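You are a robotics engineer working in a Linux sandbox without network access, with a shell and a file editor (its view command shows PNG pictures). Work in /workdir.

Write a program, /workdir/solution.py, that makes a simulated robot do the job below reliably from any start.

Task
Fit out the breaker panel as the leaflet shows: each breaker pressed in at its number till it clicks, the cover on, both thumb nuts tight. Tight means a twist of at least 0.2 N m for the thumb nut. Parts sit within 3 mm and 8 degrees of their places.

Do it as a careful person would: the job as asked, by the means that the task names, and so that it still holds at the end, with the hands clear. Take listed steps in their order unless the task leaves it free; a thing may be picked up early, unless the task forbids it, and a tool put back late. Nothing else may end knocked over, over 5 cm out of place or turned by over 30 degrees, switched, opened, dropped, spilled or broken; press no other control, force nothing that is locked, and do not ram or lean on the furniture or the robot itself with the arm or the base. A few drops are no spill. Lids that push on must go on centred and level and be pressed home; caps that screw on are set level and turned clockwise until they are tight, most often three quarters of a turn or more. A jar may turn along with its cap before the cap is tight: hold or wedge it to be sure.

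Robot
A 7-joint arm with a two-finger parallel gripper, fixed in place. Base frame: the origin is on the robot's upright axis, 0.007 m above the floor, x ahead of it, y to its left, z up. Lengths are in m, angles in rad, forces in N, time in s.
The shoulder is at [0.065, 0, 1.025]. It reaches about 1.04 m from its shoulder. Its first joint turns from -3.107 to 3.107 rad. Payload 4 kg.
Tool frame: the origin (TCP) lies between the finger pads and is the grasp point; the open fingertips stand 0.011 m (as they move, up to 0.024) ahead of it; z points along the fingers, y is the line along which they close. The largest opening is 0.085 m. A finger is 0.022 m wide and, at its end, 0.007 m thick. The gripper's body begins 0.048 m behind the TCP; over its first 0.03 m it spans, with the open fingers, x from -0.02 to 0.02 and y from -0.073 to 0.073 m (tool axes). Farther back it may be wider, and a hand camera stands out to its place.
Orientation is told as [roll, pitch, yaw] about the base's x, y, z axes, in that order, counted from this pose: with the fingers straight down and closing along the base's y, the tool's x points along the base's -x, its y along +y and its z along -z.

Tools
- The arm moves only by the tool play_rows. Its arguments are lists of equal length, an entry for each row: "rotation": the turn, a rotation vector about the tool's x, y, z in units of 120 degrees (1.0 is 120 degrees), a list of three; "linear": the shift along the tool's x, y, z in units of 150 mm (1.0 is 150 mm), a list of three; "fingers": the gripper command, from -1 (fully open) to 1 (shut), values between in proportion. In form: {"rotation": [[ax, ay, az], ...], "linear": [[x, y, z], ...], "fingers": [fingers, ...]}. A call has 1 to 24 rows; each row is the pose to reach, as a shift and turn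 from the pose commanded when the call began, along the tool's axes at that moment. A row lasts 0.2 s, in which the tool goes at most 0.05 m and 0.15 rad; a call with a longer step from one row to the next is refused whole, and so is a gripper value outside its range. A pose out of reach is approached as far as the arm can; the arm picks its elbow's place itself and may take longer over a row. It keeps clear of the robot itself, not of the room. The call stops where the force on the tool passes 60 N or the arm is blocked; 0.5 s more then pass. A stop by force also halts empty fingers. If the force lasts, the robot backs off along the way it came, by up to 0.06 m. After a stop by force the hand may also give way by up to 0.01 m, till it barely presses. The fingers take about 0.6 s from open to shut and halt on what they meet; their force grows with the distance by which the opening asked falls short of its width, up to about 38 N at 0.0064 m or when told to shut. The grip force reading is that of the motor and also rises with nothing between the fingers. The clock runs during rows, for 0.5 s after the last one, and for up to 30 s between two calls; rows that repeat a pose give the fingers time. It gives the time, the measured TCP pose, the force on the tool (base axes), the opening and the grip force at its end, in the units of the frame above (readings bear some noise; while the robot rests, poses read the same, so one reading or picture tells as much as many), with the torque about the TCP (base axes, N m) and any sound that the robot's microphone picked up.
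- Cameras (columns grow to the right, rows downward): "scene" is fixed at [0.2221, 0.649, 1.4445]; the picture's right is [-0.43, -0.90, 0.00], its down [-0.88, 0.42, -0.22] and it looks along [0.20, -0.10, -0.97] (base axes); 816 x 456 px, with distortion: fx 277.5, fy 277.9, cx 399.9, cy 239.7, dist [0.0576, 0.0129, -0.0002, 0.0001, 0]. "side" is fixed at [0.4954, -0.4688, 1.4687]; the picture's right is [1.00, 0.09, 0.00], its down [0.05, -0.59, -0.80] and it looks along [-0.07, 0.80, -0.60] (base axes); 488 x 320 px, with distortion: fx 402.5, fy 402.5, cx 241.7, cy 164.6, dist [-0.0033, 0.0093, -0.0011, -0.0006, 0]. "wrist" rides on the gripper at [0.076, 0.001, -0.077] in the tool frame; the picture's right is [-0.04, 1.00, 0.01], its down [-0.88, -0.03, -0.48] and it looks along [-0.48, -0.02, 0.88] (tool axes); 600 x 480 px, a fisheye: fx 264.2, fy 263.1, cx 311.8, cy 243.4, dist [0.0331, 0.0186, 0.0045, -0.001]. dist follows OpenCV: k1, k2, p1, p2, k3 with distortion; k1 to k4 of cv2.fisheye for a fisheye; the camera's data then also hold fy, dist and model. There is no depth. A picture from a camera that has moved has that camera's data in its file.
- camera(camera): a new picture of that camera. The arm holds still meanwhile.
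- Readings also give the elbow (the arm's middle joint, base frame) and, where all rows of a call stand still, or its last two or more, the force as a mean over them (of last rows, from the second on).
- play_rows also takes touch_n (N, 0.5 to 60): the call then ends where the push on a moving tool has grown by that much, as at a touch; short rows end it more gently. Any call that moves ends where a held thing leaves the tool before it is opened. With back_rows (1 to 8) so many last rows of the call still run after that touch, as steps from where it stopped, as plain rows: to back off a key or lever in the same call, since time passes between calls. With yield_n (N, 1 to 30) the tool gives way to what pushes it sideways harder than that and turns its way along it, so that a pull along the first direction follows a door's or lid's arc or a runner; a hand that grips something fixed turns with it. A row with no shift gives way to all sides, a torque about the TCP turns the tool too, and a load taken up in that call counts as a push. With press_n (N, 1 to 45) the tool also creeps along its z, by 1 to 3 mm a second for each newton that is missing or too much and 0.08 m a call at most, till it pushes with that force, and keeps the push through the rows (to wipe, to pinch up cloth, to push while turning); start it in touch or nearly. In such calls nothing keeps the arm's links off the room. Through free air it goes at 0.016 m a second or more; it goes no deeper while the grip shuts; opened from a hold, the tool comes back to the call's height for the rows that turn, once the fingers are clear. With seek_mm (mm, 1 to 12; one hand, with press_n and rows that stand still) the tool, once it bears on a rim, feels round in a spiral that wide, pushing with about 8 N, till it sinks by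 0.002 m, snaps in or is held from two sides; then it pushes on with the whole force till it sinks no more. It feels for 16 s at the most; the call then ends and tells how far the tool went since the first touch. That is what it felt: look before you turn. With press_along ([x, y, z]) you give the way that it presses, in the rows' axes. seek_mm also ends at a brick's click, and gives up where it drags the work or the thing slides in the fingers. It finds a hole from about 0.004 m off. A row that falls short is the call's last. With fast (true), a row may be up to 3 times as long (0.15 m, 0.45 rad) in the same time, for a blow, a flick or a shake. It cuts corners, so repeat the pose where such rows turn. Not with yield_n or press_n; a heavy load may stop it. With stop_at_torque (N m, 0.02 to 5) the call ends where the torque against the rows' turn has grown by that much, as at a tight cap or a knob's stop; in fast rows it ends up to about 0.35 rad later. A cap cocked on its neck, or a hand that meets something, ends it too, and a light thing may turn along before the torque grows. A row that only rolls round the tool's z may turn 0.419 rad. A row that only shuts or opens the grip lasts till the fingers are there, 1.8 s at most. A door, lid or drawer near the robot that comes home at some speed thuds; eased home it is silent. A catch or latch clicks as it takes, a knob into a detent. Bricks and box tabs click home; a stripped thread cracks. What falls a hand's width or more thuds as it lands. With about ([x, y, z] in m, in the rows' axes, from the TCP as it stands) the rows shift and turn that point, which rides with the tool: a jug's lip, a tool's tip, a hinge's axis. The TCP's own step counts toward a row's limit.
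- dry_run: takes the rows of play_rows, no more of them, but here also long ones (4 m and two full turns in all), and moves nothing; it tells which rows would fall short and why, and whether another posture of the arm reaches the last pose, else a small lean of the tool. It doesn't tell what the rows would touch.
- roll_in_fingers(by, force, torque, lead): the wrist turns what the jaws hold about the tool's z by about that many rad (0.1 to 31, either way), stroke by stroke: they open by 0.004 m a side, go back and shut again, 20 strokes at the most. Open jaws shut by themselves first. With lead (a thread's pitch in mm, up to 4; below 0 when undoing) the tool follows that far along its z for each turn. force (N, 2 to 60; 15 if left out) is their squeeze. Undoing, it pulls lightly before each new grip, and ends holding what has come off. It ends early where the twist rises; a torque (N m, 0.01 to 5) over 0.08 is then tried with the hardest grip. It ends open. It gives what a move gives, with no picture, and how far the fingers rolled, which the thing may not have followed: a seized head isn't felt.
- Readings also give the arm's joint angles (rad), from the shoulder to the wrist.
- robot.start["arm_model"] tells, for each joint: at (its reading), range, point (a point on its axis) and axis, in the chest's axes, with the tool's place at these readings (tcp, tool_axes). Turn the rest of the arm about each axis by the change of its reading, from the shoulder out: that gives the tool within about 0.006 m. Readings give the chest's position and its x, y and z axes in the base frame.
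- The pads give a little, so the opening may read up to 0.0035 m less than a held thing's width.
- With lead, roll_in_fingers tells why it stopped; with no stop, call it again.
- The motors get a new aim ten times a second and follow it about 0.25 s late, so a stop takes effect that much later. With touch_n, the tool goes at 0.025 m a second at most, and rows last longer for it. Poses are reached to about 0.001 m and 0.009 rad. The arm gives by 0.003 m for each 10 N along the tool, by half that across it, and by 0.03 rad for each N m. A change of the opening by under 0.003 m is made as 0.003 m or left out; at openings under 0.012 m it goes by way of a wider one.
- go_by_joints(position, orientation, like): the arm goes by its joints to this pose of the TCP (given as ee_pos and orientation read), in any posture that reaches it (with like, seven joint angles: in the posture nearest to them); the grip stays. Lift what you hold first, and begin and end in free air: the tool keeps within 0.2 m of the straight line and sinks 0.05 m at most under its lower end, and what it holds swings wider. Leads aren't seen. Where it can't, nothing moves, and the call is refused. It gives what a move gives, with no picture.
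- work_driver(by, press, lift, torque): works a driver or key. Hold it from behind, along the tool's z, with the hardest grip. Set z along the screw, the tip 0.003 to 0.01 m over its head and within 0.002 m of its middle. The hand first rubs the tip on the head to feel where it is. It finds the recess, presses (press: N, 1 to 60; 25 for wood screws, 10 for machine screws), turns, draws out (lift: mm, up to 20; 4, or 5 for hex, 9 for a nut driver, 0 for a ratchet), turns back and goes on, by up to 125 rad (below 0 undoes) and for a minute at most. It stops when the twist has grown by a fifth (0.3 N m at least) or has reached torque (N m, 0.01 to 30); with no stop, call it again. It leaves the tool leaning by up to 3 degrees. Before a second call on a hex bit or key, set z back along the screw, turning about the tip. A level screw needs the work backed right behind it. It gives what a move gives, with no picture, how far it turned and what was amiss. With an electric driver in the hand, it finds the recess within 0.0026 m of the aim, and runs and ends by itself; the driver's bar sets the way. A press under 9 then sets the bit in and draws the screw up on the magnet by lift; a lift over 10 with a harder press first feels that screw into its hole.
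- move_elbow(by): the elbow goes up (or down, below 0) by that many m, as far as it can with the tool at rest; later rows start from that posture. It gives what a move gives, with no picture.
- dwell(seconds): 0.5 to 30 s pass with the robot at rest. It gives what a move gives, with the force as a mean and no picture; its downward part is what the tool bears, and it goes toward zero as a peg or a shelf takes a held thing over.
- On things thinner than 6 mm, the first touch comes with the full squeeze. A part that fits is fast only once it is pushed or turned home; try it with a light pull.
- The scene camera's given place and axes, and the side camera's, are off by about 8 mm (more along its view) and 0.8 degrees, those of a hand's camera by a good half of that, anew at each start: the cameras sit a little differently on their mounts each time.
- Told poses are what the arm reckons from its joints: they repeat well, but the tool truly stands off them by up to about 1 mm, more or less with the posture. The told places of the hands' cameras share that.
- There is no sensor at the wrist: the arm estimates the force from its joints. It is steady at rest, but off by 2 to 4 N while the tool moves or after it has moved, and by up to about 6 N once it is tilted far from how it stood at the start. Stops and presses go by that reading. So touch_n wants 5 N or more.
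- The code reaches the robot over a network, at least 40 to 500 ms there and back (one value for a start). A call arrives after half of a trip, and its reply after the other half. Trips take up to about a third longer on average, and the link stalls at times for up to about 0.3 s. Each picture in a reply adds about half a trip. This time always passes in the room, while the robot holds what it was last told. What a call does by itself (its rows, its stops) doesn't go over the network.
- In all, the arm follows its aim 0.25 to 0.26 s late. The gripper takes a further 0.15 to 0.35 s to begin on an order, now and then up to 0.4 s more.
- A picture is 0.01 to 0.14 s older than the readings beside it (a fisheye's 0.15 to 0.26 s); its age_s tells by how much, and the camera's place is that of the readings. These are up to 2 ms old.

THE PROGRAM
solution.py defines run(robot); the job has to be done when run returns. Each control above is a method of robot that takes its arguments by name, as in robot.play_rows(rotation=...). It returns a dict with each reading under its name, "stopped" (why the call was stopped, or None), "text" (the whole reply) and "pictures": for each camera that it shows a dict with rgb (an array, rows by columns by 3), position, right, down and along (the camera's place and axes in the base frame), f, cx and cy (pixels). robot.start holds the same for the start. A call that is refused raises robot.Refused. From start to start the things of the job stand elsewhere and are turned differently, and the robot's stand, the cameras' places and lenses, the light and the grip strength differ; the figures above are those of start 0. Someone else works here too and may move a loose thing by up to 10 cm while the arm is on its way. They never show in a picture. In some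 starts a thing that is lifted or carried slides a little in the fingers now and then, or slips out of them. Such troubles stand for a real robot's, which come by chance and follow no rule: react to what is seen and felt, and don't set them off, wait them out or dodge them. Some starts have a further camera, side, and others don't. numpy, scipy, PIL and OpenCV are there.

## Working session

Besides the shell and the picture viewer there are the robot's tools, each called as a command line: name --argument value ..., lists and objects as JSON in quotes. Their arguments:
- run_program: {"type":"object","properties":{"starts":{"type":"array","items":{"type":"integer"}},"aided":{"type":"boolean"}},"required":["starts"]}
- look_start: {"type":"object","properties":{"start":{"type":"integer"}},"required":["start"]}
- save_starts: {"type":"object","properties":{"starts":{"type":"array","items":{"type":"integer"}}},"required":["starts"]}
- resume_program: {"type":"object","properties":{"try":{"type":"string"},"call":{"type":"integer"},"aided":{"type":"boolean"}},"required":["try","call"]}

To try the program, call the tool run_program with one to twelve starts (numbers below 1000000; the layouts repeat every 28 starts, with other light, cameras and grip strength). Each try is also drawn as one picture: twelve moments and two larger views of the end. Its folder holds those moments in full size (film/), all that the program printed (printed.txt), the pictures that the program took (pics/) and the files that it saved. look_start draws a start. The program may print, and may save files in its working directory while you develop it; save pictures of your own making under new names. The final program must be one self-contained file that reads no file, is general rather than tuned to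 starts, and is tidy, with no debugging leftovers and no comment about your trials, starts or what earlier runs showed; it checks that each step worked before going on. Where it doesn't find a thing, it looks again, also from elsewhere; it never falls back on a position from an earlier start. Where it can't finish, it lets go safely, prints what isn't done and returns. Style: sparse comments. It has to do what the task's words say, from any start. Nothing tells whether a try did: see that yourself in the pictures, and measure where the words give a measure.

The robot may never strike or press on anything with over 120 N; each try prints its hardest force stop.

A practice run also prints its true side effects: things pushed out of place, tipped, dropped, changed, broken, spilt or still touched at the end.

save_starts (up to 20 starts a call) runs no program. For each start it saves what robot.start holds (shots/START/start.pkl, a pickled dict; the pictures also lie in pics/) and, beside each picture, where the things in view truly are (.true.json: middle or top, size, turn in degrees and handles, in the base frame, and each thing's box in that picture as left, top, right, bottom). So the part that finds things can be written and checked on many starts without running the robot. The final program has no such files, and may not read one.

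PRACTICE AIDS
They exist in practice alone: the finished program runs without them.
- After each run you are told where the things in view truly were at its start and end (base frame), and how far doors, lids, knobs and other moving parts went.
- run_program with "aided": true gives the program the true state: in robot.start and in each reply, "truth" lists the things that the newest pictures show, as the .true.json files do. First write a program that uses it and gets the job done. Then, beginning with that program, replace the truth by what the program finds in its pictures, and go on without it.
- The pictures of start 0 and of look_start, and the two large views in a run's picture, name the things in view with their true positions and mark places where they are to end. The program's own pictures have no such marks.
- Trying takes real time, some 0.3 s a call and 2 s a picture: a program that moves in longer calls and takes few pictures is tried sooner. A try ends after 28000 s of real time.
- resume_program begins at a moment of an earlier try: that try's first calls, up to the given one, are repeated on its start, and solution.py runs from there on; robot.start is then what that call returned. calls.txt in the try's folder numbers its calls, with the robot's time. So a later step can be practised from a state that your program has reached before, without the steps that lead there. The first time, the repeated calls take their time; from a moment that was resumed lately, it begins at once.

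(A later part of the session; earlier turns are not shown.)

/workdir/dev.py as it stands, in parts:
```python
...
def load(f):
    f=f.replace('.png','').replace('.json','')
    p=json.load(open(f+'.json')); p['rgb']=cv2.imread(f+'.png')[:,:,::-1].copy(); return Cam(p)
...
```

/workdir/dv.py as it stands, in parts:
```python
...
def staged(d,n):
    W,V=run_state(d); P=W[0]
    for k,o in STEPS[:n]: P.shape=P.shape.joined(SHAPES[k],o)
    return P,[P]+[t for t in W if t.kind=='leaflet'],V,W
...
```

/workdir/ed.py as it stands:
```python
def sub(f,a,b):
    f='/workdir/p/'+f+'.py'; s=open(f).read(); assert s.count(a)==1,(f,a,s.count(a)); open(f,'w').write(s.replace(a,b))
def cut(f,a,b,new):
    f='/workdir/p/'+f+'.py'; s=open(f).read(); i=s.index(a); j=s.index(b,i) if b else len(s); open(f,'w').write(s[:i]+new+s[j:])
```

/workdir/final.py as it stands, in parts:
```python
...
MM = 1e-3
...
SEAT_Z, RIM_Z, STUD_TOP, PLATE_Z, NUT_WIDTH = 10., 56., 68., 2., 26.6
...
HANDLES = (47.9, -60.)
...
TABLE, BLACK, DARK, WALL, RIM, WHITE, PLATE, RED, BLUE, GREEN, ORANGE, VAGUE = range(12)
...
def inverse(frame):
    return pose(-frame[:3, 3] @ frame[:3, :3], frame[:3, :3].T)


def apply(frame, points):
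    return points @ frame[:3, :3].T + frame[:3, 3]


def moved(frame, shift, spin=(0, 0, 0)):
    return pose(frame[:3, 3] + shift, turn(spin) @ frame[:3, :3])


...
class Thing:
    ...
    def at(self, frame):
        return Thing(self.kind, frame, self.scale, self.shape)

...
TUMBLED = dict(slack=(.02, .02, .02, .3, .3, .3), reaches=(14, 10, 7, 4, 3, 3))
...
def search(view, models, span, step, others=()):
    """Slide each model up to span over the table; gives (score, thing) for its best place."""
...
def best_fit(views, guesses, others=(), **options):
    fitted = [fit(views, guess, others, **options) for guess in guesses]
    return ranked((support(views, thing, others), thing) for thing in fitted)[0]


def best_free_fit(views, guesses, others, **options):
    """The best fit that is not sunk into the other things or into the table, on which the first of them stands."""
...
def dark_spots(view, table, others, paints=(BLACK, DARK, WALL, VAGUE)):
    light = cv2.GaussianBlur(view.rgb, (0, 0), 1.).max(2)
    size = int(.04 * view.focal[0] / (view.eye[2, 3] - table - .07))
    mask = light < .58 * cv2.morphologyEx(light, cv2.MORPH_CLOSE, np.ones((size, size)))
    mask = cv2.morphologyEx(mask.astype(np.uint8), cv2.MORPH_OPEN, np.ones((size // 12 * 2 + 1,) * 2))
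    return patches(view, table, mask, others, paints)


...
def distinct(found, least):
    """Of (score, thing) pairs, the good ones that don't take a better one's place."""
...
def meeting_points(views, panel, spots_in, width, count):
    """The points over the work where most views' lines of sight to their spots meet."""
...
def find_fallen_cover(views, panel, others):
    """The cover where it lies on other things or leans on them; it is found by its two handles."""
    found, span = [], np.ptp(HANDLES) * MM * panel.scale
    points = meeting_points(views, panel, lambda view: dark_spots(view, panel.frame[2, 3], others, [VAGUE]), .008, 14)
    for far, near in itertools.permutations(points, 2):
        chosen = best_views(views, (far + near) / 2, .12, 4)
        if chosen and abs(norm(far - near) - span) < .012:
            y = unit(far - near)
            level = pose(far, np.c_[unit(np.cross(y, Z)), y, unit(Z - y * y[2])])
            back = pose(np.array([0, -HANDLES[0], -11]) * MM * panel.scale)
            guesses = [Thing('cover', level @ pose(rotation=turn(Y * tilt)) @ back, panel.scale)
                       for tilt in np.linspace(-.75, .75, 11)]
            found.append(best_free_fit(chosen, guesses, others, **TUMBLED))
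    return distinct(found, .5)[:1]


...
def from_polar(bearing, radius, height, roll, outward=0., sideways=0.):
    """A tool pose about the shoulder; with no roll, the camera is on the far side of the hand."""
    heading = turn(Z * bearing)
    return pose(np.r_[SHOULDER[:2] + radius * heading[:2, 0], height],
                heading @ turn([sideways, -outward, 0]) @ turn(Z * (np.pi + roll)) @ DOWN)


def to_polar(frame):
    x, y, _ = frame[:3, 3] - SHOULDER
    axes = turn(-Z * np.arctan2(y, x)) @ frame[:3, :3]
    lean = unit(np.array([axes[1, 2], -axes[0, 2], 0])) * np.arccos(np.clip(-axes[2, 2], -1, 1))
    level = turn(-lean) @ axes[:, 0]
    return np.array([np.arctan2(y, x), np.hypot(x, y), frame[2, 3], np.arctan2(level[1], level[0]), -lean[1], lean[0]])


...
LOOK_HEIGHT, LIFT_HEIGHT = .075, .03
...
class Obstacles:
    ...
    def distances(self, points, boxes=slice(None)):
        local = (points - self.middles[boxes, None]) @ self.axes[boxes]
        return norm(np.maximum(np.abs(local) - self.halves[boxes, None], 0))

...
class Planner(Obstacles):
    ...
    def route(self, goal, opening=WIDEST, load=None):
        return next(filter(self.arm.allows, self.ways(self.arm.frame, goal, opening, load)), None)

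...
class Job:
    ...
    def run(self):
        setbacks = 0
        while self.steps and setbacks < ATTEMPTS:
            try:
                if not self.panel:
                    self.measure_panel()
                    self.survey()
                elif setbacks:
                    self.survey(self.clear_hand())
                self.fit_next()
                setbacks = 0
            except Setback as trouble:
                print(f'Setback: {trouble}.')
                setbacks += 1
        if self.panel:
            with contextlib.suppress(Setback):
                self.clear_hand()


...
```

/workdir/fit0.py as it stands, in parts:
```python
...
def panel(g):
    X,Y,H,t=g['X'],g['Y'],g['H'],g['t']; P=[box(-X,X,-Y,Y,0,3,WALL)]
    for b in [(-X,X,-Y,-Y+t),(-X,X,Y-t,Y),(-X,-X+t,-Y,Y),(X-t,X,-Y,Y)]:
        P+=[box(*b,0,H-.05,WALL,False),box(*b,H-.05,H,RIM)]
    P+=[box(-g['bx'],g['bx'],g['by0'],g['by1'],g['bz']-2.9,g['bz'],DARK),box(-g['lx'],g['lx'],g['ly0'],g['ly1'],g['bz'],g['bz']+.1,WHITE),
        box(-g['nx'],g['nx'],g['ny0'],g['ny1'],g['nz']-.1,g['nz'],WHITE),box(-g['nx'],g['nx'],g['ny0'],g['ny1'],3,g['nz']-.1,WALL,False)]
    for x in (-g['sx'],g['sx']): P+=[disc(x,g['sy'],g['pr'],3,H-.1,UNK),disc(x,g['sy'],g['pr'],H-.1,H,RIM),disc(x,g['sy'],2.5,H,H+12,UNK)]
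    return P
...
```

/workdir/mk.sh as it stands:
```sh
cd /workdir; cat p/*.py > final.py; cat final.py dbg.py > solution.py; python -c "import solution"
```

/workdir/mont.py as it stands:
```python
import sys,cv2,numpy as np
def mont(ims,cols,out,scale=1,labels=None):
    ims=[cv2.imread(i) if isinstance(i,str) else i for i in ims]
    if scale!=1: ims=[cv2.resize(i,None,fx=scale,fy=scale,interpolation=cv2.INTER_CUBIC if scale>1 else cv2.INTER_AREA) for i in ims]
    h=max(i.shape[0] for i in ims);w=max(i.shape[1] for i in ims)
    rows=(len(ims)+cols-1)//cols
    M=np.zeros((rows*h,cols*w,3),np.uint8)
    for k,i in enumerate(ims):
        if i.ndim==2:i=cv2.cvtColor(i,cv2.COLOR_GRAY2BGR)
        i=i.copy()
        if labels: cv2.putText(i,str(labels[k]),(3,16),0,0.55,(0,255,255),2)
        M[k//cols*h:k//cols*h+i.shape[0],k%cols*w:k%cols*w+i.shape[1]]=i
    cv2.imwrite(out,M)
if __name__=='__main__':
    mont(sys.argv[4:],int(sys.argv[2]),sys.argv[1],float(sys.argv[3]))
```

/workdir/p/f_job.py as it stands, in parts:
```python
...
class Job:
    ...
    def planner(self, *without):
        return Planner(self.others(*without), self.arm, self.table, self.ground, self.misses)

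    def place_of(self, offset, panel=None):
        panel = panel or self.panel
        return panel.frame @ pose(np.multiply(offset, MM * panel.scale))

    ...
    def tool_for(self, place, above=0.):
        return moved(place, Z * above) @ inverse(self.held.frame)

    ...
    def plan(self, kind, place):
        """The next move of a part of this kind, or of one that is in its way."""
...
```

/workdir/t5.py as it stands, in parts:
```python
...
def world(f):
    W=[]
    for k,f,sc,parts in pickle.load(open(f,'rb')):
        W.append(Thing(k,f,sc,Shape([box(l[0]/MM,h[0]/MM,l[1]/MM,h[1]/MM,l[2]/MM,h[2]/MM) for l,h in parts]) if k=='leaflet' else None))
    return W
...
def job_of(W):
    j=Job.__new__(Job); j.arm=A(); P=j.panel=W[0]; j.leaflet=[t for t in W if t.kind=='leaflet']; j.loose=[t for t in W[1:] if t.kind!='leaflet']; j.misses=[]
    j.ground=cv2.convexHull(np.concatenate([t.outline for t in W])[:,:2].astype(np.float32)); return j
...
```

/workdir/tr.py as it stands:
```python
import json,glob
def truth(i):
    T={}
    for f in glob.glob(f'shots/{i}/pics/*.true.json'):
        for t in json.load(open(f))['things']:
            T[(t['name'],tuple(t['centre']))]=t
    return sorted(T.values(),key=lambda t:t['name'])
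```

View /workdir/f27.png

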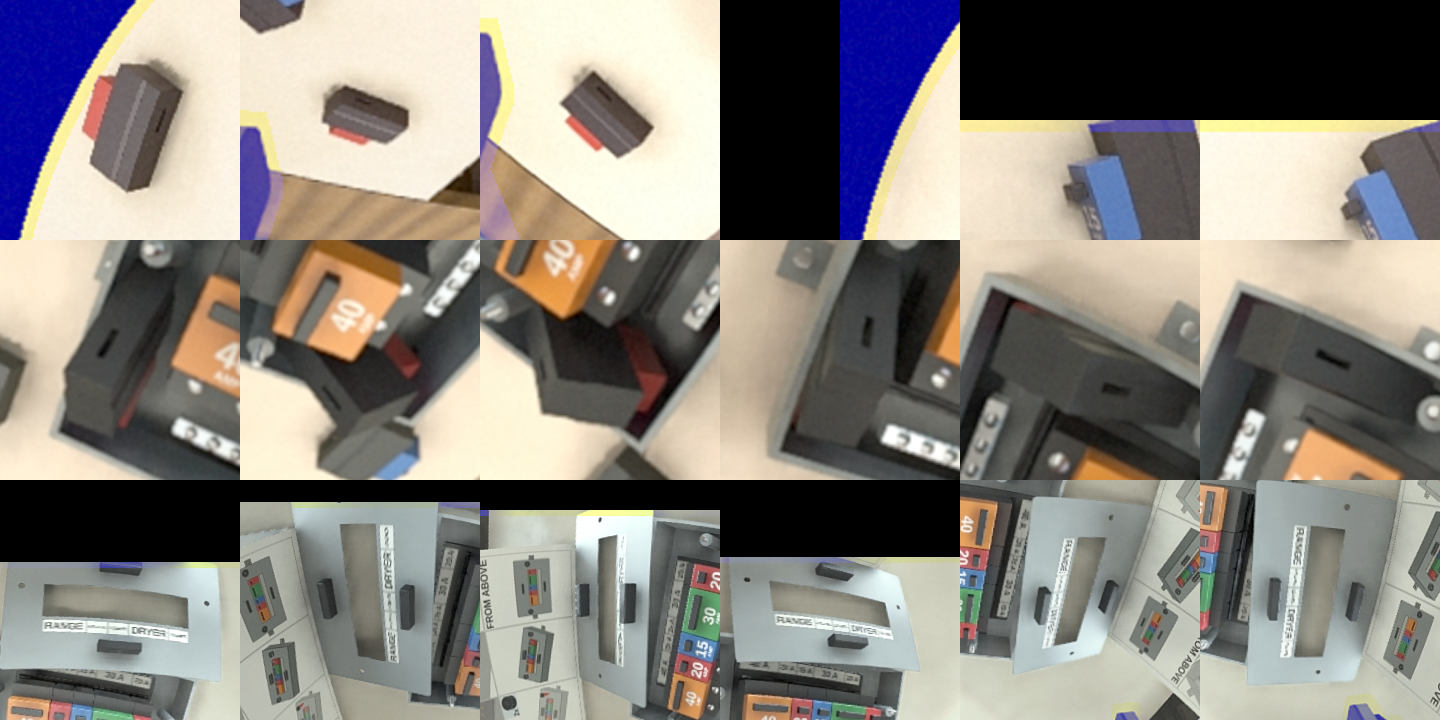

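```bash
cd /workdir && cat t8.py | head -40; cat t6.py | head -40; python - <<'E'
from dv import *
d='runs/027_start13'
P,O,V,W=staged(d,5); vs=V(648,668)
print(O[1].frame, O[1].shape.parts[0].low, O[1].shape.parts[0].high)
for o in (O,O[:1]):
    print([p.round(3) for p in meeting_points(vs,P,lambda v:dark_spots(v,P.frame[2,3],o,[VAGUE]),.008,14)])
    r=find_fallen_cover(vs,P,o); print([(s,t.centre,t.frame[2,2],Obstacles(O[1:]).distances(t.outline).min()) for s,t in r])
E
```

```text
from dv import *
C=[('020_start47',0,104,114,40,[.378,.385,.779]),('020_start47',0,117,132,40,[.378,.385,.779]),('022_start2',4,434,445,20,[0.193,0.472,0.775]),('022_start2',4,446,465,20,[0.193,0.472,0.775]),
('022_start10',5,612,623,'cover',[0.607,0.305,0.797]),('022_start10',5,625,644,'cover',[0.607,0.305,0.797]),('022_start11',5,817,828,'cover',[0.621,0.108,0.799]),('022_start11',5,829,849,'cover',[0.621,0.108,0.799]),
('022_start0',6,756,767,'nut',[0.404,0.418,0.812]),('022_start0',6,768,787,'nut',[0.404,0.418,0.812]),('022_start3',6,775,786,'nut',[.597,.201,.798]),('022_start3',6,787,806,'nut',[.597,.201,.798]),
('022_start6',6,728,739,'nut',[0.401,0.408,0.833]),('022_start6',6,740,760,'nut',[0.401,0.408,0.833]),('022_start6',6,794,813,'nut',[0.467,0.327,0.833]),('022_start9',6,645,656,'nut',[0.657,0.215,0.749]),('022_start9',6,657,676,'nut',[0.657,0.215,0.749])]
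def one(c):
    d,n,a,b,k,t=c; P,O,V,W=staged('runs/'+d,n); vs=V(a,b); t0=time.time()
    if k==40: O=[w for w in W if w.kind!=40]
    r=find_fallen_breakers(vs,P,O,k) if k in CAPS else find_fallen_cover(vs,P,O) if k=='cover' else find_fallen_nuts(vs,P,O)
    return f'{d} {a} {len(vs)} {k} '+str([(round(float(s),2),((x.centre-t)*1e3).round().tolist(),round(float(x.frame[2,2]),2)) for s,x in r])+f' {time.time()-t0:.0f}s'
if __name__=='__main__':
    from multiprocessing import Pool
    for l in Pool(2).imap(one,[c for c in C if len(sys.argv)<2 or str(c[4]) in sys.argv[1:]]): print(l,flush=True)
from t5 import *
from t8 import C
def one(c):
    d,n,a,b,k,t=c; P,O,V,W=staged('runs/'+d,n); vs=V(a,b)
    va=V(0,40); O[1]=next(filter(None,(find_leaflet(x,y,P) for x,y in zip(va,va[1:]) if abs(to_polar(x.tool)[4]-.3)<.02 and abs(to_polar(y.tool)[4]-.3)<.02)))
    r=find_fallen_breakers(vs,P,O,k) if k in CAPS else find_fallen_cover(vs,P,O) if k=='cover' else find_fallen_nuts(vs,P,O)
    if not r: return f'{d} none'
    x=min(r,key=lambda e:norm(e[1].centre-t))[1]
    j=job_of(W); j.leaflet=O[1:]; j.loose=[x]+([w for w in j.loose if w.kind!=k] if k==40 else [])
    pickle.dump(x.frame,open(f'v/fallen_{d}_{a}.pkl','wb'))
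    return f'{d} tilt {np.degrees(np.arccos(x.frame[2,2])):.1f} '+simk(j,k,0)
from multiprocessing import Pool
for l in Pool(2).imap(one,[C[i] for i in (11,16,9,14)]): print(l,flush=True)
[[ 0.0037  1.      0.      0.6756]
 [-1.      0.0037  0.      0.0959]
 [ 0.      0.      1.      0.7329]
 [ 0.      0.      0.      1.    ]] [-0.3357  0.0076  0.    ] [0.1102 0.2    0.025 ]
[array([0.564, 0.062, 0.792]), array([0.665, 0.069, 0.752]), array([ 0.401, -0.199,  0.775]), array([0.476, 0.055, 0.804]), array([ 0.407, -0.181,  0.792]), array([0.484, 0.156, 0.805]), array([0.596, 0.056, 0.83 ]), array([ 0.63 , -0.017,  0.733]), array([0.573, 0.093, 0.877]), array([ 0.386, -0.227,  0.744]), array([ 0.397, -0.279,  0.744]), array([0.478, 0.09 , 0.849]), array([0.62 , 0.002, 0.794]), array([0.61 , 0.03 , 0.796])]
[]
[array([0.564, 0.062, 0.792]), array([0.664, 0.069, 0.758]), array([0.755, 0.223, 0.851]), array([0.738, 0.048, 0.793]), array([0.732, 0.153, 0.799]), array([ 0.401, -0.199,  0.775]), array([0.476, 0.055, 0.804]), array([ 0.407, -0.181,  0.792]), array([0.484, 0.156, 0.805]), array([0.598, 0.056, 0.833]), array([ 0.63 , -0.017,  0.733]), array([0.65 , 0.084, 0.782]), array([0.573, 0.093, 0.877]), array([ 0.386, -0.227,  0.744])]
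[(np.float64(0.5741270449102268), array([0.6201, 0.0658, 0.7746]), np.float64(0.9487264513316925), np.float64(0.0))]
```

```bash
cd /workdir && python - <<'E'
from ed import *
sub('c_find','''            found.append(best_free_fit(chosen, guesses, others, **TUMBLED))
    return distinct(found, .5)[:1]''','''            found.append(best_free_fit(chosen, guesses, solid, **TUMBLED))
    return distinct(found, .5)[:1]''')
sub('c_find','''    found, span = [], np.ptp(HANDLES) * MM * panel.scale
''','''    found, span = [], np.ptp(HANDLES) * MM * panel.scale
    solid = [other for other in others if other.kind != 'leaflet']
''')
E
cat t5.py; python - <<'E'
from dv import *
import re
for d in [d for a in ('020','022','024','025','027') for d in sorted(glob.glob(f'runs/{a}_*'))]:
    if not os.path.exists(d+'/world.pkl'): continue
    F=pickle.load(open(d+'/world.pkl','rb'))[0][1]; pl=''
    for l in open(d+'/log.txt'):
        if ' plan ' in l and 'SETBACK' not in l: pl=l.split()[3]+(' fit' if 'None' in l else ' regrip')
        if 'left the tool' in l:
            p=np.array(re.search(r'ee_pos: \[([^\]]*)',l).group(1).split(),float); q=apply(inverse(F),p)
            print(d[5:],l.split()[0],pl,(q*1e3).round(),'OVER' if abs(q[0])<.17 and abs(q[1])<.12 else '')
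E
```

```text
from dv import *
def world(f):
    W=[]
    for k,f,sc,parts in pickle.load(open(f,'rb')):
        W.append(Thing(k,f,sc,Shape([box(l[0]/MM,h[0]/MM,l[1]/MM,h[1]/MM,l[2]/MM,h[2]/MM) for l,h in parts]) if k=='leaflet' else None))
    return W
class A:
    allows=lambda s,p:True
def job_of(W):
    j=Job.__new__(Job); j.arm=A(); P=j.panel=W[0]; j.leaflet=[t for t in W if t.kind=='leaflet']; j.loose=[t for t in W[1:] if t.kind!='leaflet']; j.misses=[]
    j.ground=cv2.convexHull(np.concatenate([t.outline for t in W])[:,:2].astype(np.float32)); return j
def simk(j,amps,x):
    P=j.panel; j.arm.frame=from_polar(*to_polar(P.frame)[:2],j.table+.2,-1.57); t0=time.time(); o=f'{amps}'
    for k in range(6):
        try: t,p=j.plan(amps,P.frame@pose([x*MM,0,.01]))
        except Setback: o+=' FAIL'; break
        if not p.target: o+=f' F{p.cost:.1f}'; j.loose.remove(t); break
        o+=f" {'' if t.kind==amps else t.kind}{'U' if p[2].frame[2,2]>.9 else 'S'}{p[0]:.1f}"; j.loose.remove(t); j.loose.append(p.target); j.arm.frame=moved(p.target.frame@p.grip.frame,Z*.075)
    return o+(f' ({time.time()-t0:.0f}s)' if time.time()-t0>3 else '')
def sim(s):
    j=job_of(world(s))
    print(s[-18:],' | '.join(simk(j,*e) for e in SEATS+[('cover',0),('nut',0),('nut',0)]),flush=True)
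if __name__=='__main__':
    for s in sys.argv[1:]: sim(s)
020_start45 #109 20 regrip [-173. -149.   57.] 
020_start45 #384 cover fit [369.  77.  59.] 
020_start45 #534 nut fit [209. -38. 133.] 
020_start47 #98 40 fit [-72.   3. 169.] OVER
020_start48 #162 20 regrip [-234. -155.   97.] 
020_start49 #246 30 fit [-47.   8. 165.] OVER
020_start49 #489 nut fit [325. -86. 129.] 
022_start1 #814 nut regrip [189.  50.  59.] 
022_start11 #281 40 fit [ 87. 133. 170.] 
022_start11 #529 30 regrip [-190.   54.   76.] 
022_start11 #647 20 regrip [-415.  -33.  108.] 
022_start11 #718 20 fit [-345.  -75.  170.] 
022_start6 #146 40 regrip [ 30.  25. 150.] OVER
024_start50 #319 30 fit [-209.  -21.  100.] 
024_start52 #452 cover fit [299.  33.  59.] 
024_start53 #118 40 fit [-17.  -4. 168.] OVER
024_start56 #108 40 fit [-246.   10.   98.] 
024_start56 #214 20 fit [-159.   36.  167.] OVER
024_start56 #572 cover fit [303.  55. 116.] 
024_start60 #93 40 fit [-140.   23.  167.] OVER
024_start60 #245 15 regrip [-257. -108.   97.] 
024_start61 #278 30 regrip [-258.  -75.   99.] 
025_start63 #74 40 regrip [-210.   65.  110.] 
025_start63 #273 15 regrip [-255.   49.   99.] 
025_start63 #507 nut fit [201. -79. 119.] 
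025_start65 #97 40 regrip [-210.   88.  100.] 
025_start65 #175 40 fit [-146.   48.  170.] OVER
025_start65 #214 40 fit [-175.   48.  170.] 
025_start68 #213 20 regrip [-236.  -76.   96.] 
025_start68 #468 20 regrip [-254.  -74.   97.] 
025_start68 #562 20 regrip [-286.  -85.   96.] 
025_start69 #92 40 regrip [-364.   37.  106.] 
025_start69 #93 40 regrip [-364.   35.  103.] 
025_start69 #197 20 regrip [-378.  -38.   58.] 
027_start13 #116 40 fit [-315.   26.   98.] 
027_start13 #240 20 fit [-243.   32.  166.] 
027_start13 #280 20 regrip [-436. -108.   97.] 
027_start18 #237 40 fit [152. 174. 101.] 
027_start18 #372 15 regrip [-206. -173.  101.] 
027_start18 #564 20 fit [-116.   -5.  170.] OVER
027_start18 #799 nut fit [259. -46.  58.] 
027_start18 #844 nut regrip [321.  74.  59.] 
```

```bash
cd /workdir && python - <<'E'
from t5 import *
d='runs/027_start13'
P,O,V,W=staged(d,5)
for a,b in ((626,647),(648,668),(687,707)):
    vs=V(a,b); r=find_fallen_cover(vs,P,O); print([(s,t.centre) for s,t in r])
    if not r: continue
    x=r[0][1]; j=job_of(W); j.loose=[x]+[t for t in j.loose if t.kind=='nut']
    j.arm.frame=from_polar(*to_polar(P.frame)[:2],j.table+.25,-1.57)
    t,m=j.plan('cover',j.place_of((0,0,RIM_Z))); print(m.cost,to_polar(t.frame@m.grip.frame),m.target)
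    j.loose.remove(x); j.arm.frame=moved(t.frame@m.grip.frame,Z*LIFT_HEIGHT); j.held=t.at(inverse(m.grip.frame))
    print(len(j.planner().route(j.tool_for(j.place_of((0,0,RIM_Z)),.045),.012,j.held) or []), [round(best_fit([v],[x],O)[0],2) for v in vs])
E
python t8.py cover
```

```text
[(np.float64(0.5583903962337105), array([0.6203, 0.0652, 0.7743]))]
1.3619295864394112 [ 0.1176  0.5149  0.8102 -1.6178 -0.314   0.0626] None
11 [np.float64(0.31), np.float64(0.52), np.float64(0.61), np.float64(0.38), np.float64(0.0), np.float64(0.0)]
[(np.float64(0.5741041626877583), array([0.6201, 0.0658, 0.7746]))]
1.3620485179021562 [ 0.1188  0.5148  0.8107 -1.6166 -0.316   0.0596] None
11 [np.float64(0.55), np.float64(0.63), np.float64(0.53), np.float64(0.5), np.float64(0.48), np.float64(0.56)]
[(np.float64(0.563867691969156), array([0.62  , 0.0658, 0.775 ]))]
0.7620482034391249 [ 0.1189  0.5148  0.8111 -1.6166 -0.3166  0.0563] None
11 [np.float64(0.61), np.float64(0.64), np.float64(0.51), np.float64(0.51), np.float64(0.44), np.float64(0.54)]
022_start10 612 6 cover [(0.67, [2.0, -1.0, -1.0], 0.94)] 20s
022_start10 625 6 cover [(0.65, [1.0, 0.0, 1.0], 0.95)] 79s
022_start11 817 6 cover [(0.67, [0.0, -2.0, 1.0], 0.86)] 7s
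022_start11 829 6 cover [(0.68, [0.0, -1.0, 0.0], 0.86)] 55s
```

```bash
cd /workdir && python - <<'E'
from ed import *
sub('f_job','''            except Setback as trouble:
''','''            except (Setback, ValueError, cv2.error) as trouble:
''')
E
sh mk.sh; cp final.py solution.py; python -c "import solution"; awk 'length>120' solution.py | wc -l; grep -nE "open\(|pickle|truth|imwrite|np\.save|np\.load" solution.py; tail -28 solution.py; md5sum solution.py
```

```text
0
        self.held, place = None, self.arm.frame[:3, 3]
        self.rise()
        return place

    def run(self):
        setbacks = 0
        while self.steps and setbacks < ATTEMPTS:
            try:
                if not self.panel:
                    self.measure_panel()
                    self.survey()
                elif setbacks:
                    self.survey(self.clear_hand())
                self.fit_next()
                setbacks = 0
            except (Setback, ValueError, cv2.error) as trouble:
                print(f'Setback: {trouble}.')
                setbacks += 1
        if self.panel:
            with contextlib.suppress(Setback):
                self.clear_hand()


def run(robot):
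    job = Job(robot)
    job.run()
    left = ', '.join(name_of(kind) for kind, _ in job.steps)
    print(f'Not done: {left}.' if left else 'The panel is fitted out.')
72f02b53ff3e638a860fbe0a9ae06849  solution.py
```

run_program --starts '[74,75,76,77,78,79,80,81,82,83,84,85]'

```text
start 74: the program ran to its end; ended at 1023 s after 655 calls; force stops 0; side effects: none; picture: runs/028_start74/film.png
truly, at the start (base frame, m): panel cover middle [0.561, 0.173, 0.747], turned 126.0 degrees; forty amp breaker middle [0.116, 0.734, 0.763], turned -97.0 degrees; twenty amp breaker middle [0.006, 0.605, 0.75], turned 154.0 degrees; fifteen amp breaker middle [0.036, 0.489, 0.75], turned 26.0 degrees; thirty amp breaker middle [0.213, 0.661, 0.763], turned -164.0 degrees; twenty amp breaker middle [-0.048, 0.726, 0.75], turned -90.0 degrees; thumb nut middle [0.267, 0.231, 0.745], turned -16.0 degrees; thumb nut middle [0.407, 0.074, 0.745], turned -162.0 degrees
truly, at the end (base frame, m): panel cover middle [0.28, 0.456, 0.805], turned -47.0 degrees; forty amp breaker middle [0.237, 0.503, 0.783], turned -47.0 degrees; twenty amp breaker middle [0.263, 0.474, 0.783], turned -48.0 degrees; fifteen amp breaker middle [0.281, 0.455, 0.783], turned -47.0 degrees; thirty amp breaker middle [0.307, 0.426, 0.783], turned -47.0 degrees; twenty amp breaker middle [0.334, 0.398, 0.783], turned -47.0 degrees; thumb nut middle [0.214, 0.558, 0.805], turned 49.0 degrees; thumb nut middle [0.377, 0.381, 0.805], turned 114.0 degrees; leaflet middle [0.495, 0.702, 0.865], turned -37.0 degrees
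Setback: the cover does not sit in its place.
The panel is fitted out.

start 75: the program ran to its end; ended at 1054 s after 699 calls; force stops 0; side effects: none; picture: runs/028_start75/film.png
truly, at the start (base frame, m): panel cover middle [0.61, 0.238, 0.743], turned -36.0 degrees; forty amp breaker middle [0.144, 0.689, 0.758], turned -142.0 degrees; twenty amp breaker middle [0.024, 0.649, 0.746], turned -29.0 degrees; fifteen amp breaker middle [0.103, 0.533, 0.746], turned 37.0 degrees; thirty amp breaker middle [0.247, 0.733, 0.758], turned -31.0 degrees; twenty amp breaker middle [-0.011, 0.73, 0.746], turned 25.0 degrees; thumb nut middle [0.394, 0.284, 0.741], turned 86.0 degrees; thumb nut middle [0.396, 0.192, 0.741], turned -145.0 degrees
truly, at the end (base frame, m): panel cover middle [0.323, 0.44, 0.799], turned -49.0 degrees; forty amp breaker middle [0.282, 0.487, 0.778], turned -49.0 degrees; twenty amp breaker middle [0.307, 0.459, 0.778], turned -49.0 degrees; fifteen amp breaker middle [0.323, 0.44, 0.778], turned -49.0 degrees; thirty amp breaker middle [0.348, 0.412, 0.778], turned -49.0 degrees; twenty amp breaker middle [0.373, 0.383, 0.778], turned -48.0 degrees; thumb nut middle [0.262, 0.54, 0.799], turned -108.0 degrees; thumb nut middle [0.414, 0.366, 0.799], turned 113.0 degrees; leaflet middle [0.565, 0.617, 0.877], turned -50.0 degrees
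The panel is fitted out.

start 76: the program ran to its end; ended at 1317 s after 797 calls; force stops 0; side effects: none; picture: runs/028_start76/film.png
truly, at the start (base frame, m): panel cover middle [0.264, -0.686, 0.757], turned 42.0 degrees; forty amp breaker middle [0.713, -0.271, 0.772], turned 161.0 degrees; twenty amp breaker middle [0.57, -0.165, 0.76], turned 19.0 degrees; fifteen amp breaker middle [0.78, -0.058, 0.76], turned -8.0 degrees; thirty amp breaker middle [0.89, -0.222, 0.772], turned 14.0 degrees; twenty amp breaker middle [0.713, -0.112, 0.76], turned 177.0 degrees; thumb nut middle [0.342, -0.454, 0.755], turned -29.0 degrees; thumb nut middle [0.116, -0.634, 0.755], turned 173.0 degrees
truly, at the end (base frame, m): panel cover middle [0.497, -0.385, 0.813], turned -141.0 degrees; forty amp breaker middle [0.546, -0.346, 0.793], turned -141.0 degrees; twenty amp breaker middle [0.517, -0.37, 0.793], turned -141.0 degrees; fifteen amp breaker middle [0.497, -0.386, 0.793], turned -141.0 degrees; thirty amp breaker middle [0.467, -0.41, 0.793], turned -141.0 degrees; twenty amp breaker middle [0.438, -0.434, 0.793], turned -141.0 degrees; thumb nut middle [0.6, -0.328, 0.813], turned 153.0 degrees; thumb nut middle [0.409, -0.823, 0.761], turned 134.0 degrees
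Setback: the part slipped out of the fingers.
Setback: the part slipped out of the fingers.
Setback: there is no way to take the nut.
Setback: there is no way to take the nut.
Setback: there is no way to take the nut.
Setback: there is no way to take the nut.
Setback: there is no way to take the nut.
Setback: there is no way to take the nut.
Not done: nut.

start 77: the program ran to its end; ended at 1044 s after 739 calls; force stops 0; side effects: none; picture: runs/028_start77/film.png
truly, at the start (base frame, m): panel cover middle [0.519, -0.338, 0.758], turned -91.0 degrees; forty amp breaker middle [0.494, 0.455, 0.772], turned -24.0 degrees; twenty amp breaker middle [0.356, 0.284, 0.76], turned 131.0 degrees; fifteen amp breaker middle [0.508, 0.341, 0.782], turned -110.0 degrees; thirty amp breaker middle [0.458, 0.255, 0.772], turned -46.0 degrees; twenty amp breaker middle [0.366, 0.421, 0.76], turned 119.0 degrees; thumb nut middle [0.36, -0.205, 0.756], turned 139.0 degrees; thumb nut middle [0.274, -0.36, 0.756], turned 89.0 degrees; leaflet middle [0.688, 0.074, 0.883], turned -92.0 degrees
truly, at the end (base frame, m): panel cover middle [0.47, 0.035, 0.812], turned -92.0 degrees; forty amp breaker middle [0.473, 0.095, 0.792], turned -92.0 degrees; twenty amp breaker middle [0.468, -0.039, 0.792], turned -92.0 degrees; fifteen amp breaker middle [0.47, 0.035, 0.792], turned -92.0 degrees; thirty amp breaker middle [0.469, -0.002, 0.792], turned -93.0 degrees; twenty amp breaker middle [0.471, 0.059, 0.792], turned -92.0 degrees; thumb nut middle [0.494, 0.146, 0.812], turned -111.0 degrees; thumb nut middle [0.485, -0.078, 0.812], turned -156.0 degrees; leaflet middle [0.688, 0.074, 0.883], turned -92.0 degrees
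Setback: the part slipped out of the fingers.
Setback: the part slipped out of the fingers.
Setback: the part slipped out of the fingers.
The panel is fitted out.

start 78: the program ran to its end; ended at 1183 s after 704 calls; force stops 0; side effects: none; picture: runs/028_start78/film.png
truly, at the start (base frame, m): panel cover middle [0.657, -0.215, 0.748], turned -7.0 degrees; forty amp breaker middle [0.633, 0.406, 0.763], turned -19.0 degrees; twenty amp breaker middle [0.488, 0.34, 0.75], turned 84.0 degrees; fifteen amp breaker middle [0.54, 0.431, 0.774], turned -110.0 degrees; thirty amp breaker middle [0.51, 0.626, 0.763], turned -48.0 degrees; twenty amp breaker middle [0.439, 0.49, 0.75], turned -131.0 degrees; thumb nut middle [0.423, -0.055, 0.746], turned -175.0 degrees; thumb nut middle [0.467, -0.172, 0.746], turned -169.0 degrees
truly, at the end (base frame, m): panel cover middle [0.603, 0.143, 0.806], turned -93.0 degrees; forty amp breaker middle [0.607, 0.209, 0.785], turned -93.0 degrees; twenty amp breaker middle [0.605, 0.169, 0.785], turned -93.0 degrees; fifteen amp breaker middle [0.603, 0.143, 0.785], turned -93.0 degrees; thirty amp breaker middle [0.601, 0.103, 0.785], turned -93.0 degrees; twenty amp breaker middle [0.599, 0.063, 0.785], turned -93.0 degrees; thumb nut middle [0.63, 0.264, 0.806], turned -50.0 degrees; thumb nut middle [0.617, 0.02, 0.806], turned 153.0 degrees; leaflet middle [0.824, 0.121, 0.865], turned -100.0 degrees
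The panel is fitted out.

start 79: the program ran to its end; ended at 1076 s after 742 calls; force stops 0; side effects: none; picture: runs/028_start79/film.png
truly, at the start (base frame, m): panel cover middle [0.685, 0.167, 0.744], turned -51.0 degrees; forty amp breaker middle [0.292, 0.548, 0.76], turned -177.0 degrees; twenty amp breaker middle [0.148, 0.46, 0.747], turned 149.0 degrees; fifteen amp breaker middle [0.076, 0.651, 0.747], turned -160.0 degrees; thirty amp breaker middle [0.279, 0.746, 0.76], turned -43.0 degrees; twenty amp breaker middle [0.234, 0.652, 0.747], turned -66.0 degrees; thumb nut middle [0.443, 0.126, 0.742], turned 70.0 degrees; thumb nut middle [0.497, 0.02, 0.742], turned -4.0 degrees
truly, at the end (base frame, m): panel cover middle [0.383, 0.35, 0.803], turned -48.0 degrees; forty amp breaker middle [0.339, 0.4, 0.781], turned -49.0 degrees; twenty amp breaker middle [0.366, 0.37, 0.781], turned -49.0 degrees; fifteen amp breaker middle [0.384, 0.35, 0.781], turned -49.0 degrees; thirty amp breaker middle [0.41, 0.319, 0.781], turned -49.0 degrees; twenty amp breaker middle [0.437, 0.289, 0.781], turned -49.0 degrees; thumb nut middle [0.318, 0.456, 0.803], turned -13.0 degrees; thumb nut middle [0.481, 0.271, 0.803], turned 58.0 degrees; leaflet middle [0.657, 0.538, 0.864], turned -48.0 degrees
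Setback: the 40 A breaker is not where it was.
The panel is fitted out.

start 80: the program ran to its end; ended at 1224 s after 743 calls; force stops 0; side effects: none; picture: runs/028_start80/film.png
truly, at the start (base frame, m): panel cover middle [0.507, 0.298, 0.756], turned 139.0 degrees; forty amp breaker middle [0.099, 0.659, 0.771], turned -27.0 degrees; twenty amp breaker middle [0.019, 0.501, 0.758], turned -53.0 degrees; fifteen amp breaker middle [-0.016, 0.584, 0.758], turned 163.0 degrees; thirty amp breaker middle [0.044, 0.794, 0.771], turned 157.0 degrees; twenty amp breaker middle [-0.133, 0.657, 0.758], turned -160.0 degrees; thumb nut middle [0.36, 0.169, 0.754], turned -6.0 degrees; thumb nut middle [0.401, 0.041, 0.754], turned 175.0 degrees
truly, at the end (base frame, m): panel cover middle [0.244, 0.454, 0.811], turned -46.0 degrees; forty amp breaker middle [0.201, 0.498, 0.79], turned -46.0 degrees; twenty amp breaker middle [0.227, 0.471, 0.79], turned -46.0 degrees; fifteen amp breaker middle [0.244, 0.453, 0.79], turned -46.0 degrees; thirty amp breaker middle [0.27, 0.426, 0.79], turned -46.0 degrees; twenty amp breaker middle [0.297, 0.4, 0.79], turned -46.0 degrees; thumb nut middle [0.178, 0.549, 0.811], turned -137.0 degrees; thumb nut middle [0.338, 0.385, 0.811], turned -126.0 degrees; leaflet middle [0.361, 0.687, 0.883], turned -48.0 degrees
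Setback: the part slipped out of the fingers.
Setback: the part slipped out of the fingers.
The panel is fitted out.

start 81: the program ran to its end; ended at 1082 s after 658 calls; force stops 0; side effects: none; picture: runs/028_start81/film.png
truly, at the start (base frame, m): panel cover middle [0.723, -0.101, 0.754], turned -82.0 degrees; forty amp breaker middle [0.71, 0.413, 0.769], turned -145.0 degrees; twenty amp breaker middle [0.466, 0.369, 0.756], turned -17.0 degrees; fifteen amp breaker middle [0.467, 0.469, 0.779], turned -56.0 degrees; thirty amp breaker middle [0.62, 0.653, 0.769], turned 174.0 degrees; twenty amp breaker middle [0.579, 0.505, 0.756], turned 112.0 degrees; thumb nut middle [0.565, -0.132, 0.752], turned -101.0 degrees; thumb nut middle [0.514, -0.166, 0.752], turned 89.0 degrees
truly, at the end (base frame, m): panel cover middle [0.615, 0.218, 0.809], turned -85.0 degrees; forty amp breaker middle [0.609, 0.281, 0.789], turned -85.0 degrees; twenty amp breaker middle [0.612, 0.243, 0.789], turned -86.0 degrees; fifteen amp breaker middle [0.614, 0.218, 0.789], turned -85.0 degrees; thirty amp breaker middle [0.618, 0.18, 0.789], turned -85.0 degrees; twenty amp breaker middle [0.621, 0.142, 0.789], turned -85.0 degrees; thumb nut middle [0.625, 0.335, 0.809], turned 112.0 degrees; thumb nut middle [0.644, 0.103, 0.809], turned 135.0 degrees; leaflet middle [0.919, 0.209, 0.886], turned -87.0 degrees
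The panel is fitted out.

start 82: the program ran to its end; ended at 1032 s after 706 calls; force stops 0; side effects: none; picture: runs/028_start82/film.png
truly, at the start (base frame, m): panel cover middle [0.485, -0.318, 0.754], turned -90.0 degrees; forty amp breaker middle [0.661, 0.383, 0.77], turned 88.0 degrees; twenty amp breaker middle [0.443, 0.35, 0.757], turned 126.0 degrees; fifteen amp breaker middle [0.379, 0.286, 0.757], turned -173.0 degrees; thirty amp breaker middle [0.593, 0.297, 0.77], turned -93.0 degrees; twenty amp breaker middle [0.446, 0.536, 0.757], turned -79.0 degrees; thumb nut middle [0.302, -0.179, 0.752], turned -180.0 degrees; thumb nut middle [0.292, -0.291, 0.752], turned 44.0 degrees
truly, at the end (base frame, m): panel cover middle [0.478, 0.038, 0.813], turned -97.0 degrees; forty amp breaker middle [0.487, 0.103, 0.791], turned -97.0 degrees; twenty amp breaker middle [0.482, 0.064, 0.791], turned -97.0 degrees; fifteen amp breaker middle [0.479, 0.038, 0.791], turned -97.0 degrees; thirty amp breaker middle [0.474, -0.002, 0.791], turned -97.0 degrees; twenty amp breaker middle [0.47, -0.041, 0.791], turned -97.0 degrees; thumb nut middle [0.514, 0.156, 0.813], turned -3.0 degrees; thumb nut middle [0.485, -0.086, 0.813], turned 35.0 degrees; leaflet middle [0.828, 0.072, 0.877], turned -93.0 degrees
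The panel is fitted out.

start 83: the program ran to its end; ended at 1038 s after 689 calls; force stops 0; side effects: none; picture: runs/028_start83/film.png
truly, at the start (base frame, m): panel cover middle [0.711, 0.105, 0.743], turned 121.0 degrees; forty amp breaker middle [0.269, 0.599, 0.757], turned -100.0 degrees; twenty amp breaker middle [0.181, 0.493, 0.745], turned 28.0 degrees; fifteen amp breaker middle [0.15, 0.402, 0.745], turned 109.0 degrees; thirty amp breaker middle [0.117, 0.773, 0.766], turned 82.0 degrees; twenty amp breaker middle [0.104, 0.537, 0.745], turned 57.0 degrees; thumb nut middle [0.645, 0.303, 0.741], turned 106.0 degrees; thumb nut middle [0.384, 0.181, 0.741], turned 52.0 degrees
truly, at the end (base frame, m): panel cover middle [0.389, 0.403, 0.795], turned -44.0 degrees; forty amp breaker middle [0.346, 0.444, 0.776], turned -44.0 degrees; twenty amp breaker middle [0.372, 0.419, 0.776], turned -44.0 degrees; fifteen amp breaker middle [0.389, 0.403, 0.776], turned -44.0 degrees; thirty amp breaker middle [0.415, 0.378, 0.776], turned -44.0 degrees; twenty amp breaker middle [0.44, 0.353, 0.776], turned -44.0 degrees; thumb nut middle [0.481, 0.34, 0.795], turned -132.0 degrees; thumb nut middle [0.323, 0.492, 0.795], turned -11.0 degrees; leaflet middle [0.647, 0.539, 0.877], turned -39.0 degrees
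Setback: the 20 A breaker is not in the fingers as it should be.
The panel is fitted out.

start 84: the program ran to its end; ended at 3239 s after 1522 calls; force stops 0; side effects: none; picture: runs/028_start84/film.png
truly, at the start (base frame, m): panel cover middle [0.684, 0.219, 0.743], turned -40.0 degrees; forty amp breaker middle [0.418, 0.618, 0.758], turned 171.0 degrees; twenty amp breaker middle [0.2, 0.439, 0.745], turned -106.0 degrees; fifteen amp breaker middle [0.085, 0.687, 0.745], turned -67.0 degrees; thirty amp breaker middle [0.239, 0.753, 0.758], turned 91.0 degrees; twenty amp breaker middle [0.147, 0.585, 0.745], turned 103.0 degrees; thumb nut middle [0.437, 0.168, 0.741], turned -135.0 degrees; thumb nut middle [0.539, 0.078, 0.741], turned -164.0 degrees
truly, at the end (base frame, m): panel cover middle [0.684, 0.219, 0.743], turned -40.0 degrees; forty amp breaker middle [0.376, 0.46, 0.778], turned -46.0 degrees; twenty amp breaker middle [0.251, 0.605, 0.745], turned -97.0 degrees; fifteen amp breaker middle [0.42, 0.415, 0.778], turned -46.0 degrees; thirty amp breaker middle [0.446, 0.388, 0.778], turned -46.0 degrees; twenty amp breaker middle [0.402, 0.433, 0.778], turned -46.0 degrees; thumb nut middle [0.437, 0.168, 0.741], turned -135.0 degrees; thumb nut middle [0.539, 0.078, 0.741], turned -164.0 degrees
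Setback: the part slipped out of the fingers.
Setback: the 20 A breaker does not stay as it is put.
Setback: the 20 A breaker is not in the fingers as it should be.
Setback: the part slipped out of the fingers.
Setback: the part slipped out of the fingers.
Setback: the part slipped out of the fingers.
Setback: the 20 A breaker is not where it was.
Setback: no 20 A breaker is seen.
Setback: no 20 A breaker is seen.
Setback: no 20 A breaker is seen.
Setback: the part slipped out of the fingers.
Setback: there is no way to take the 20 A breaker.
Setback: the 20 A breaker is not in the fingers as it should be.
Setback: the part slipped out of the fingers.
Not done: 20 A breaker, cover, nut, nut.

start 85: the program ran to its end; ended at 977 s after 676 calls; force stops 0; side effects: none; picture: runs/028_start85/film.png
truly, at the start (base frame, m): panel cover middle [0.607, -0.196, 0.751], turned -99.0 degrees; forty amp breaker middle [0.575, 0.57, 0.766], turned 10.0 degrees; twenty amp breaker middle [0.398, 0.426, 0.753], turned -160.0 degrees; fifteen amp breaker middle [0.428, 0.591, 0.753], turned 90.0 degrees; thirty amp breaker middle [0.675, 0.452, 0.766], turned 78.0 degrees; twenty amp breaker middle [0.529, 0.431, 0.753], turned 180.0 degrees; thumb nut middle [0.383, -0.049, 0.749], turned -90.0 degrees; thumb nut middle [0.429, -0.146, 0.749], turned 42.0 degrees
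truly, at the end (base frame, m): panel cover middle [0.527, 0.174, 0.808], turned -91.0 degrees; forty amp breaker middle [0.528, 0.238, 0.787], turned -92.0 degrees; twenty amp breaker middle [0.528, 0.199, 0.787], turned -91.0 degrees; fifteen amp breaker middle [0.527, 0.173, 0.787], turned -91.0 degrees; thirty amp breaker middle [0.526, 0.135, 0.787], turned -92.0 degrees; twenty amp breaker middle [0.526, 0.096, 0.787], turned -91.0 degrees; thumb nut middle [0.55, 0.292, 0.808], turned 44.0 degrees; thumb nut middle [0.545, 0.054, 0.808], turned 28.0 degrees; leaflet middle [0.878, 0.121, 0.864], turned -101.0 degrees
Setback: the part slipped out of the fingers.
The panel is fitted out.
```

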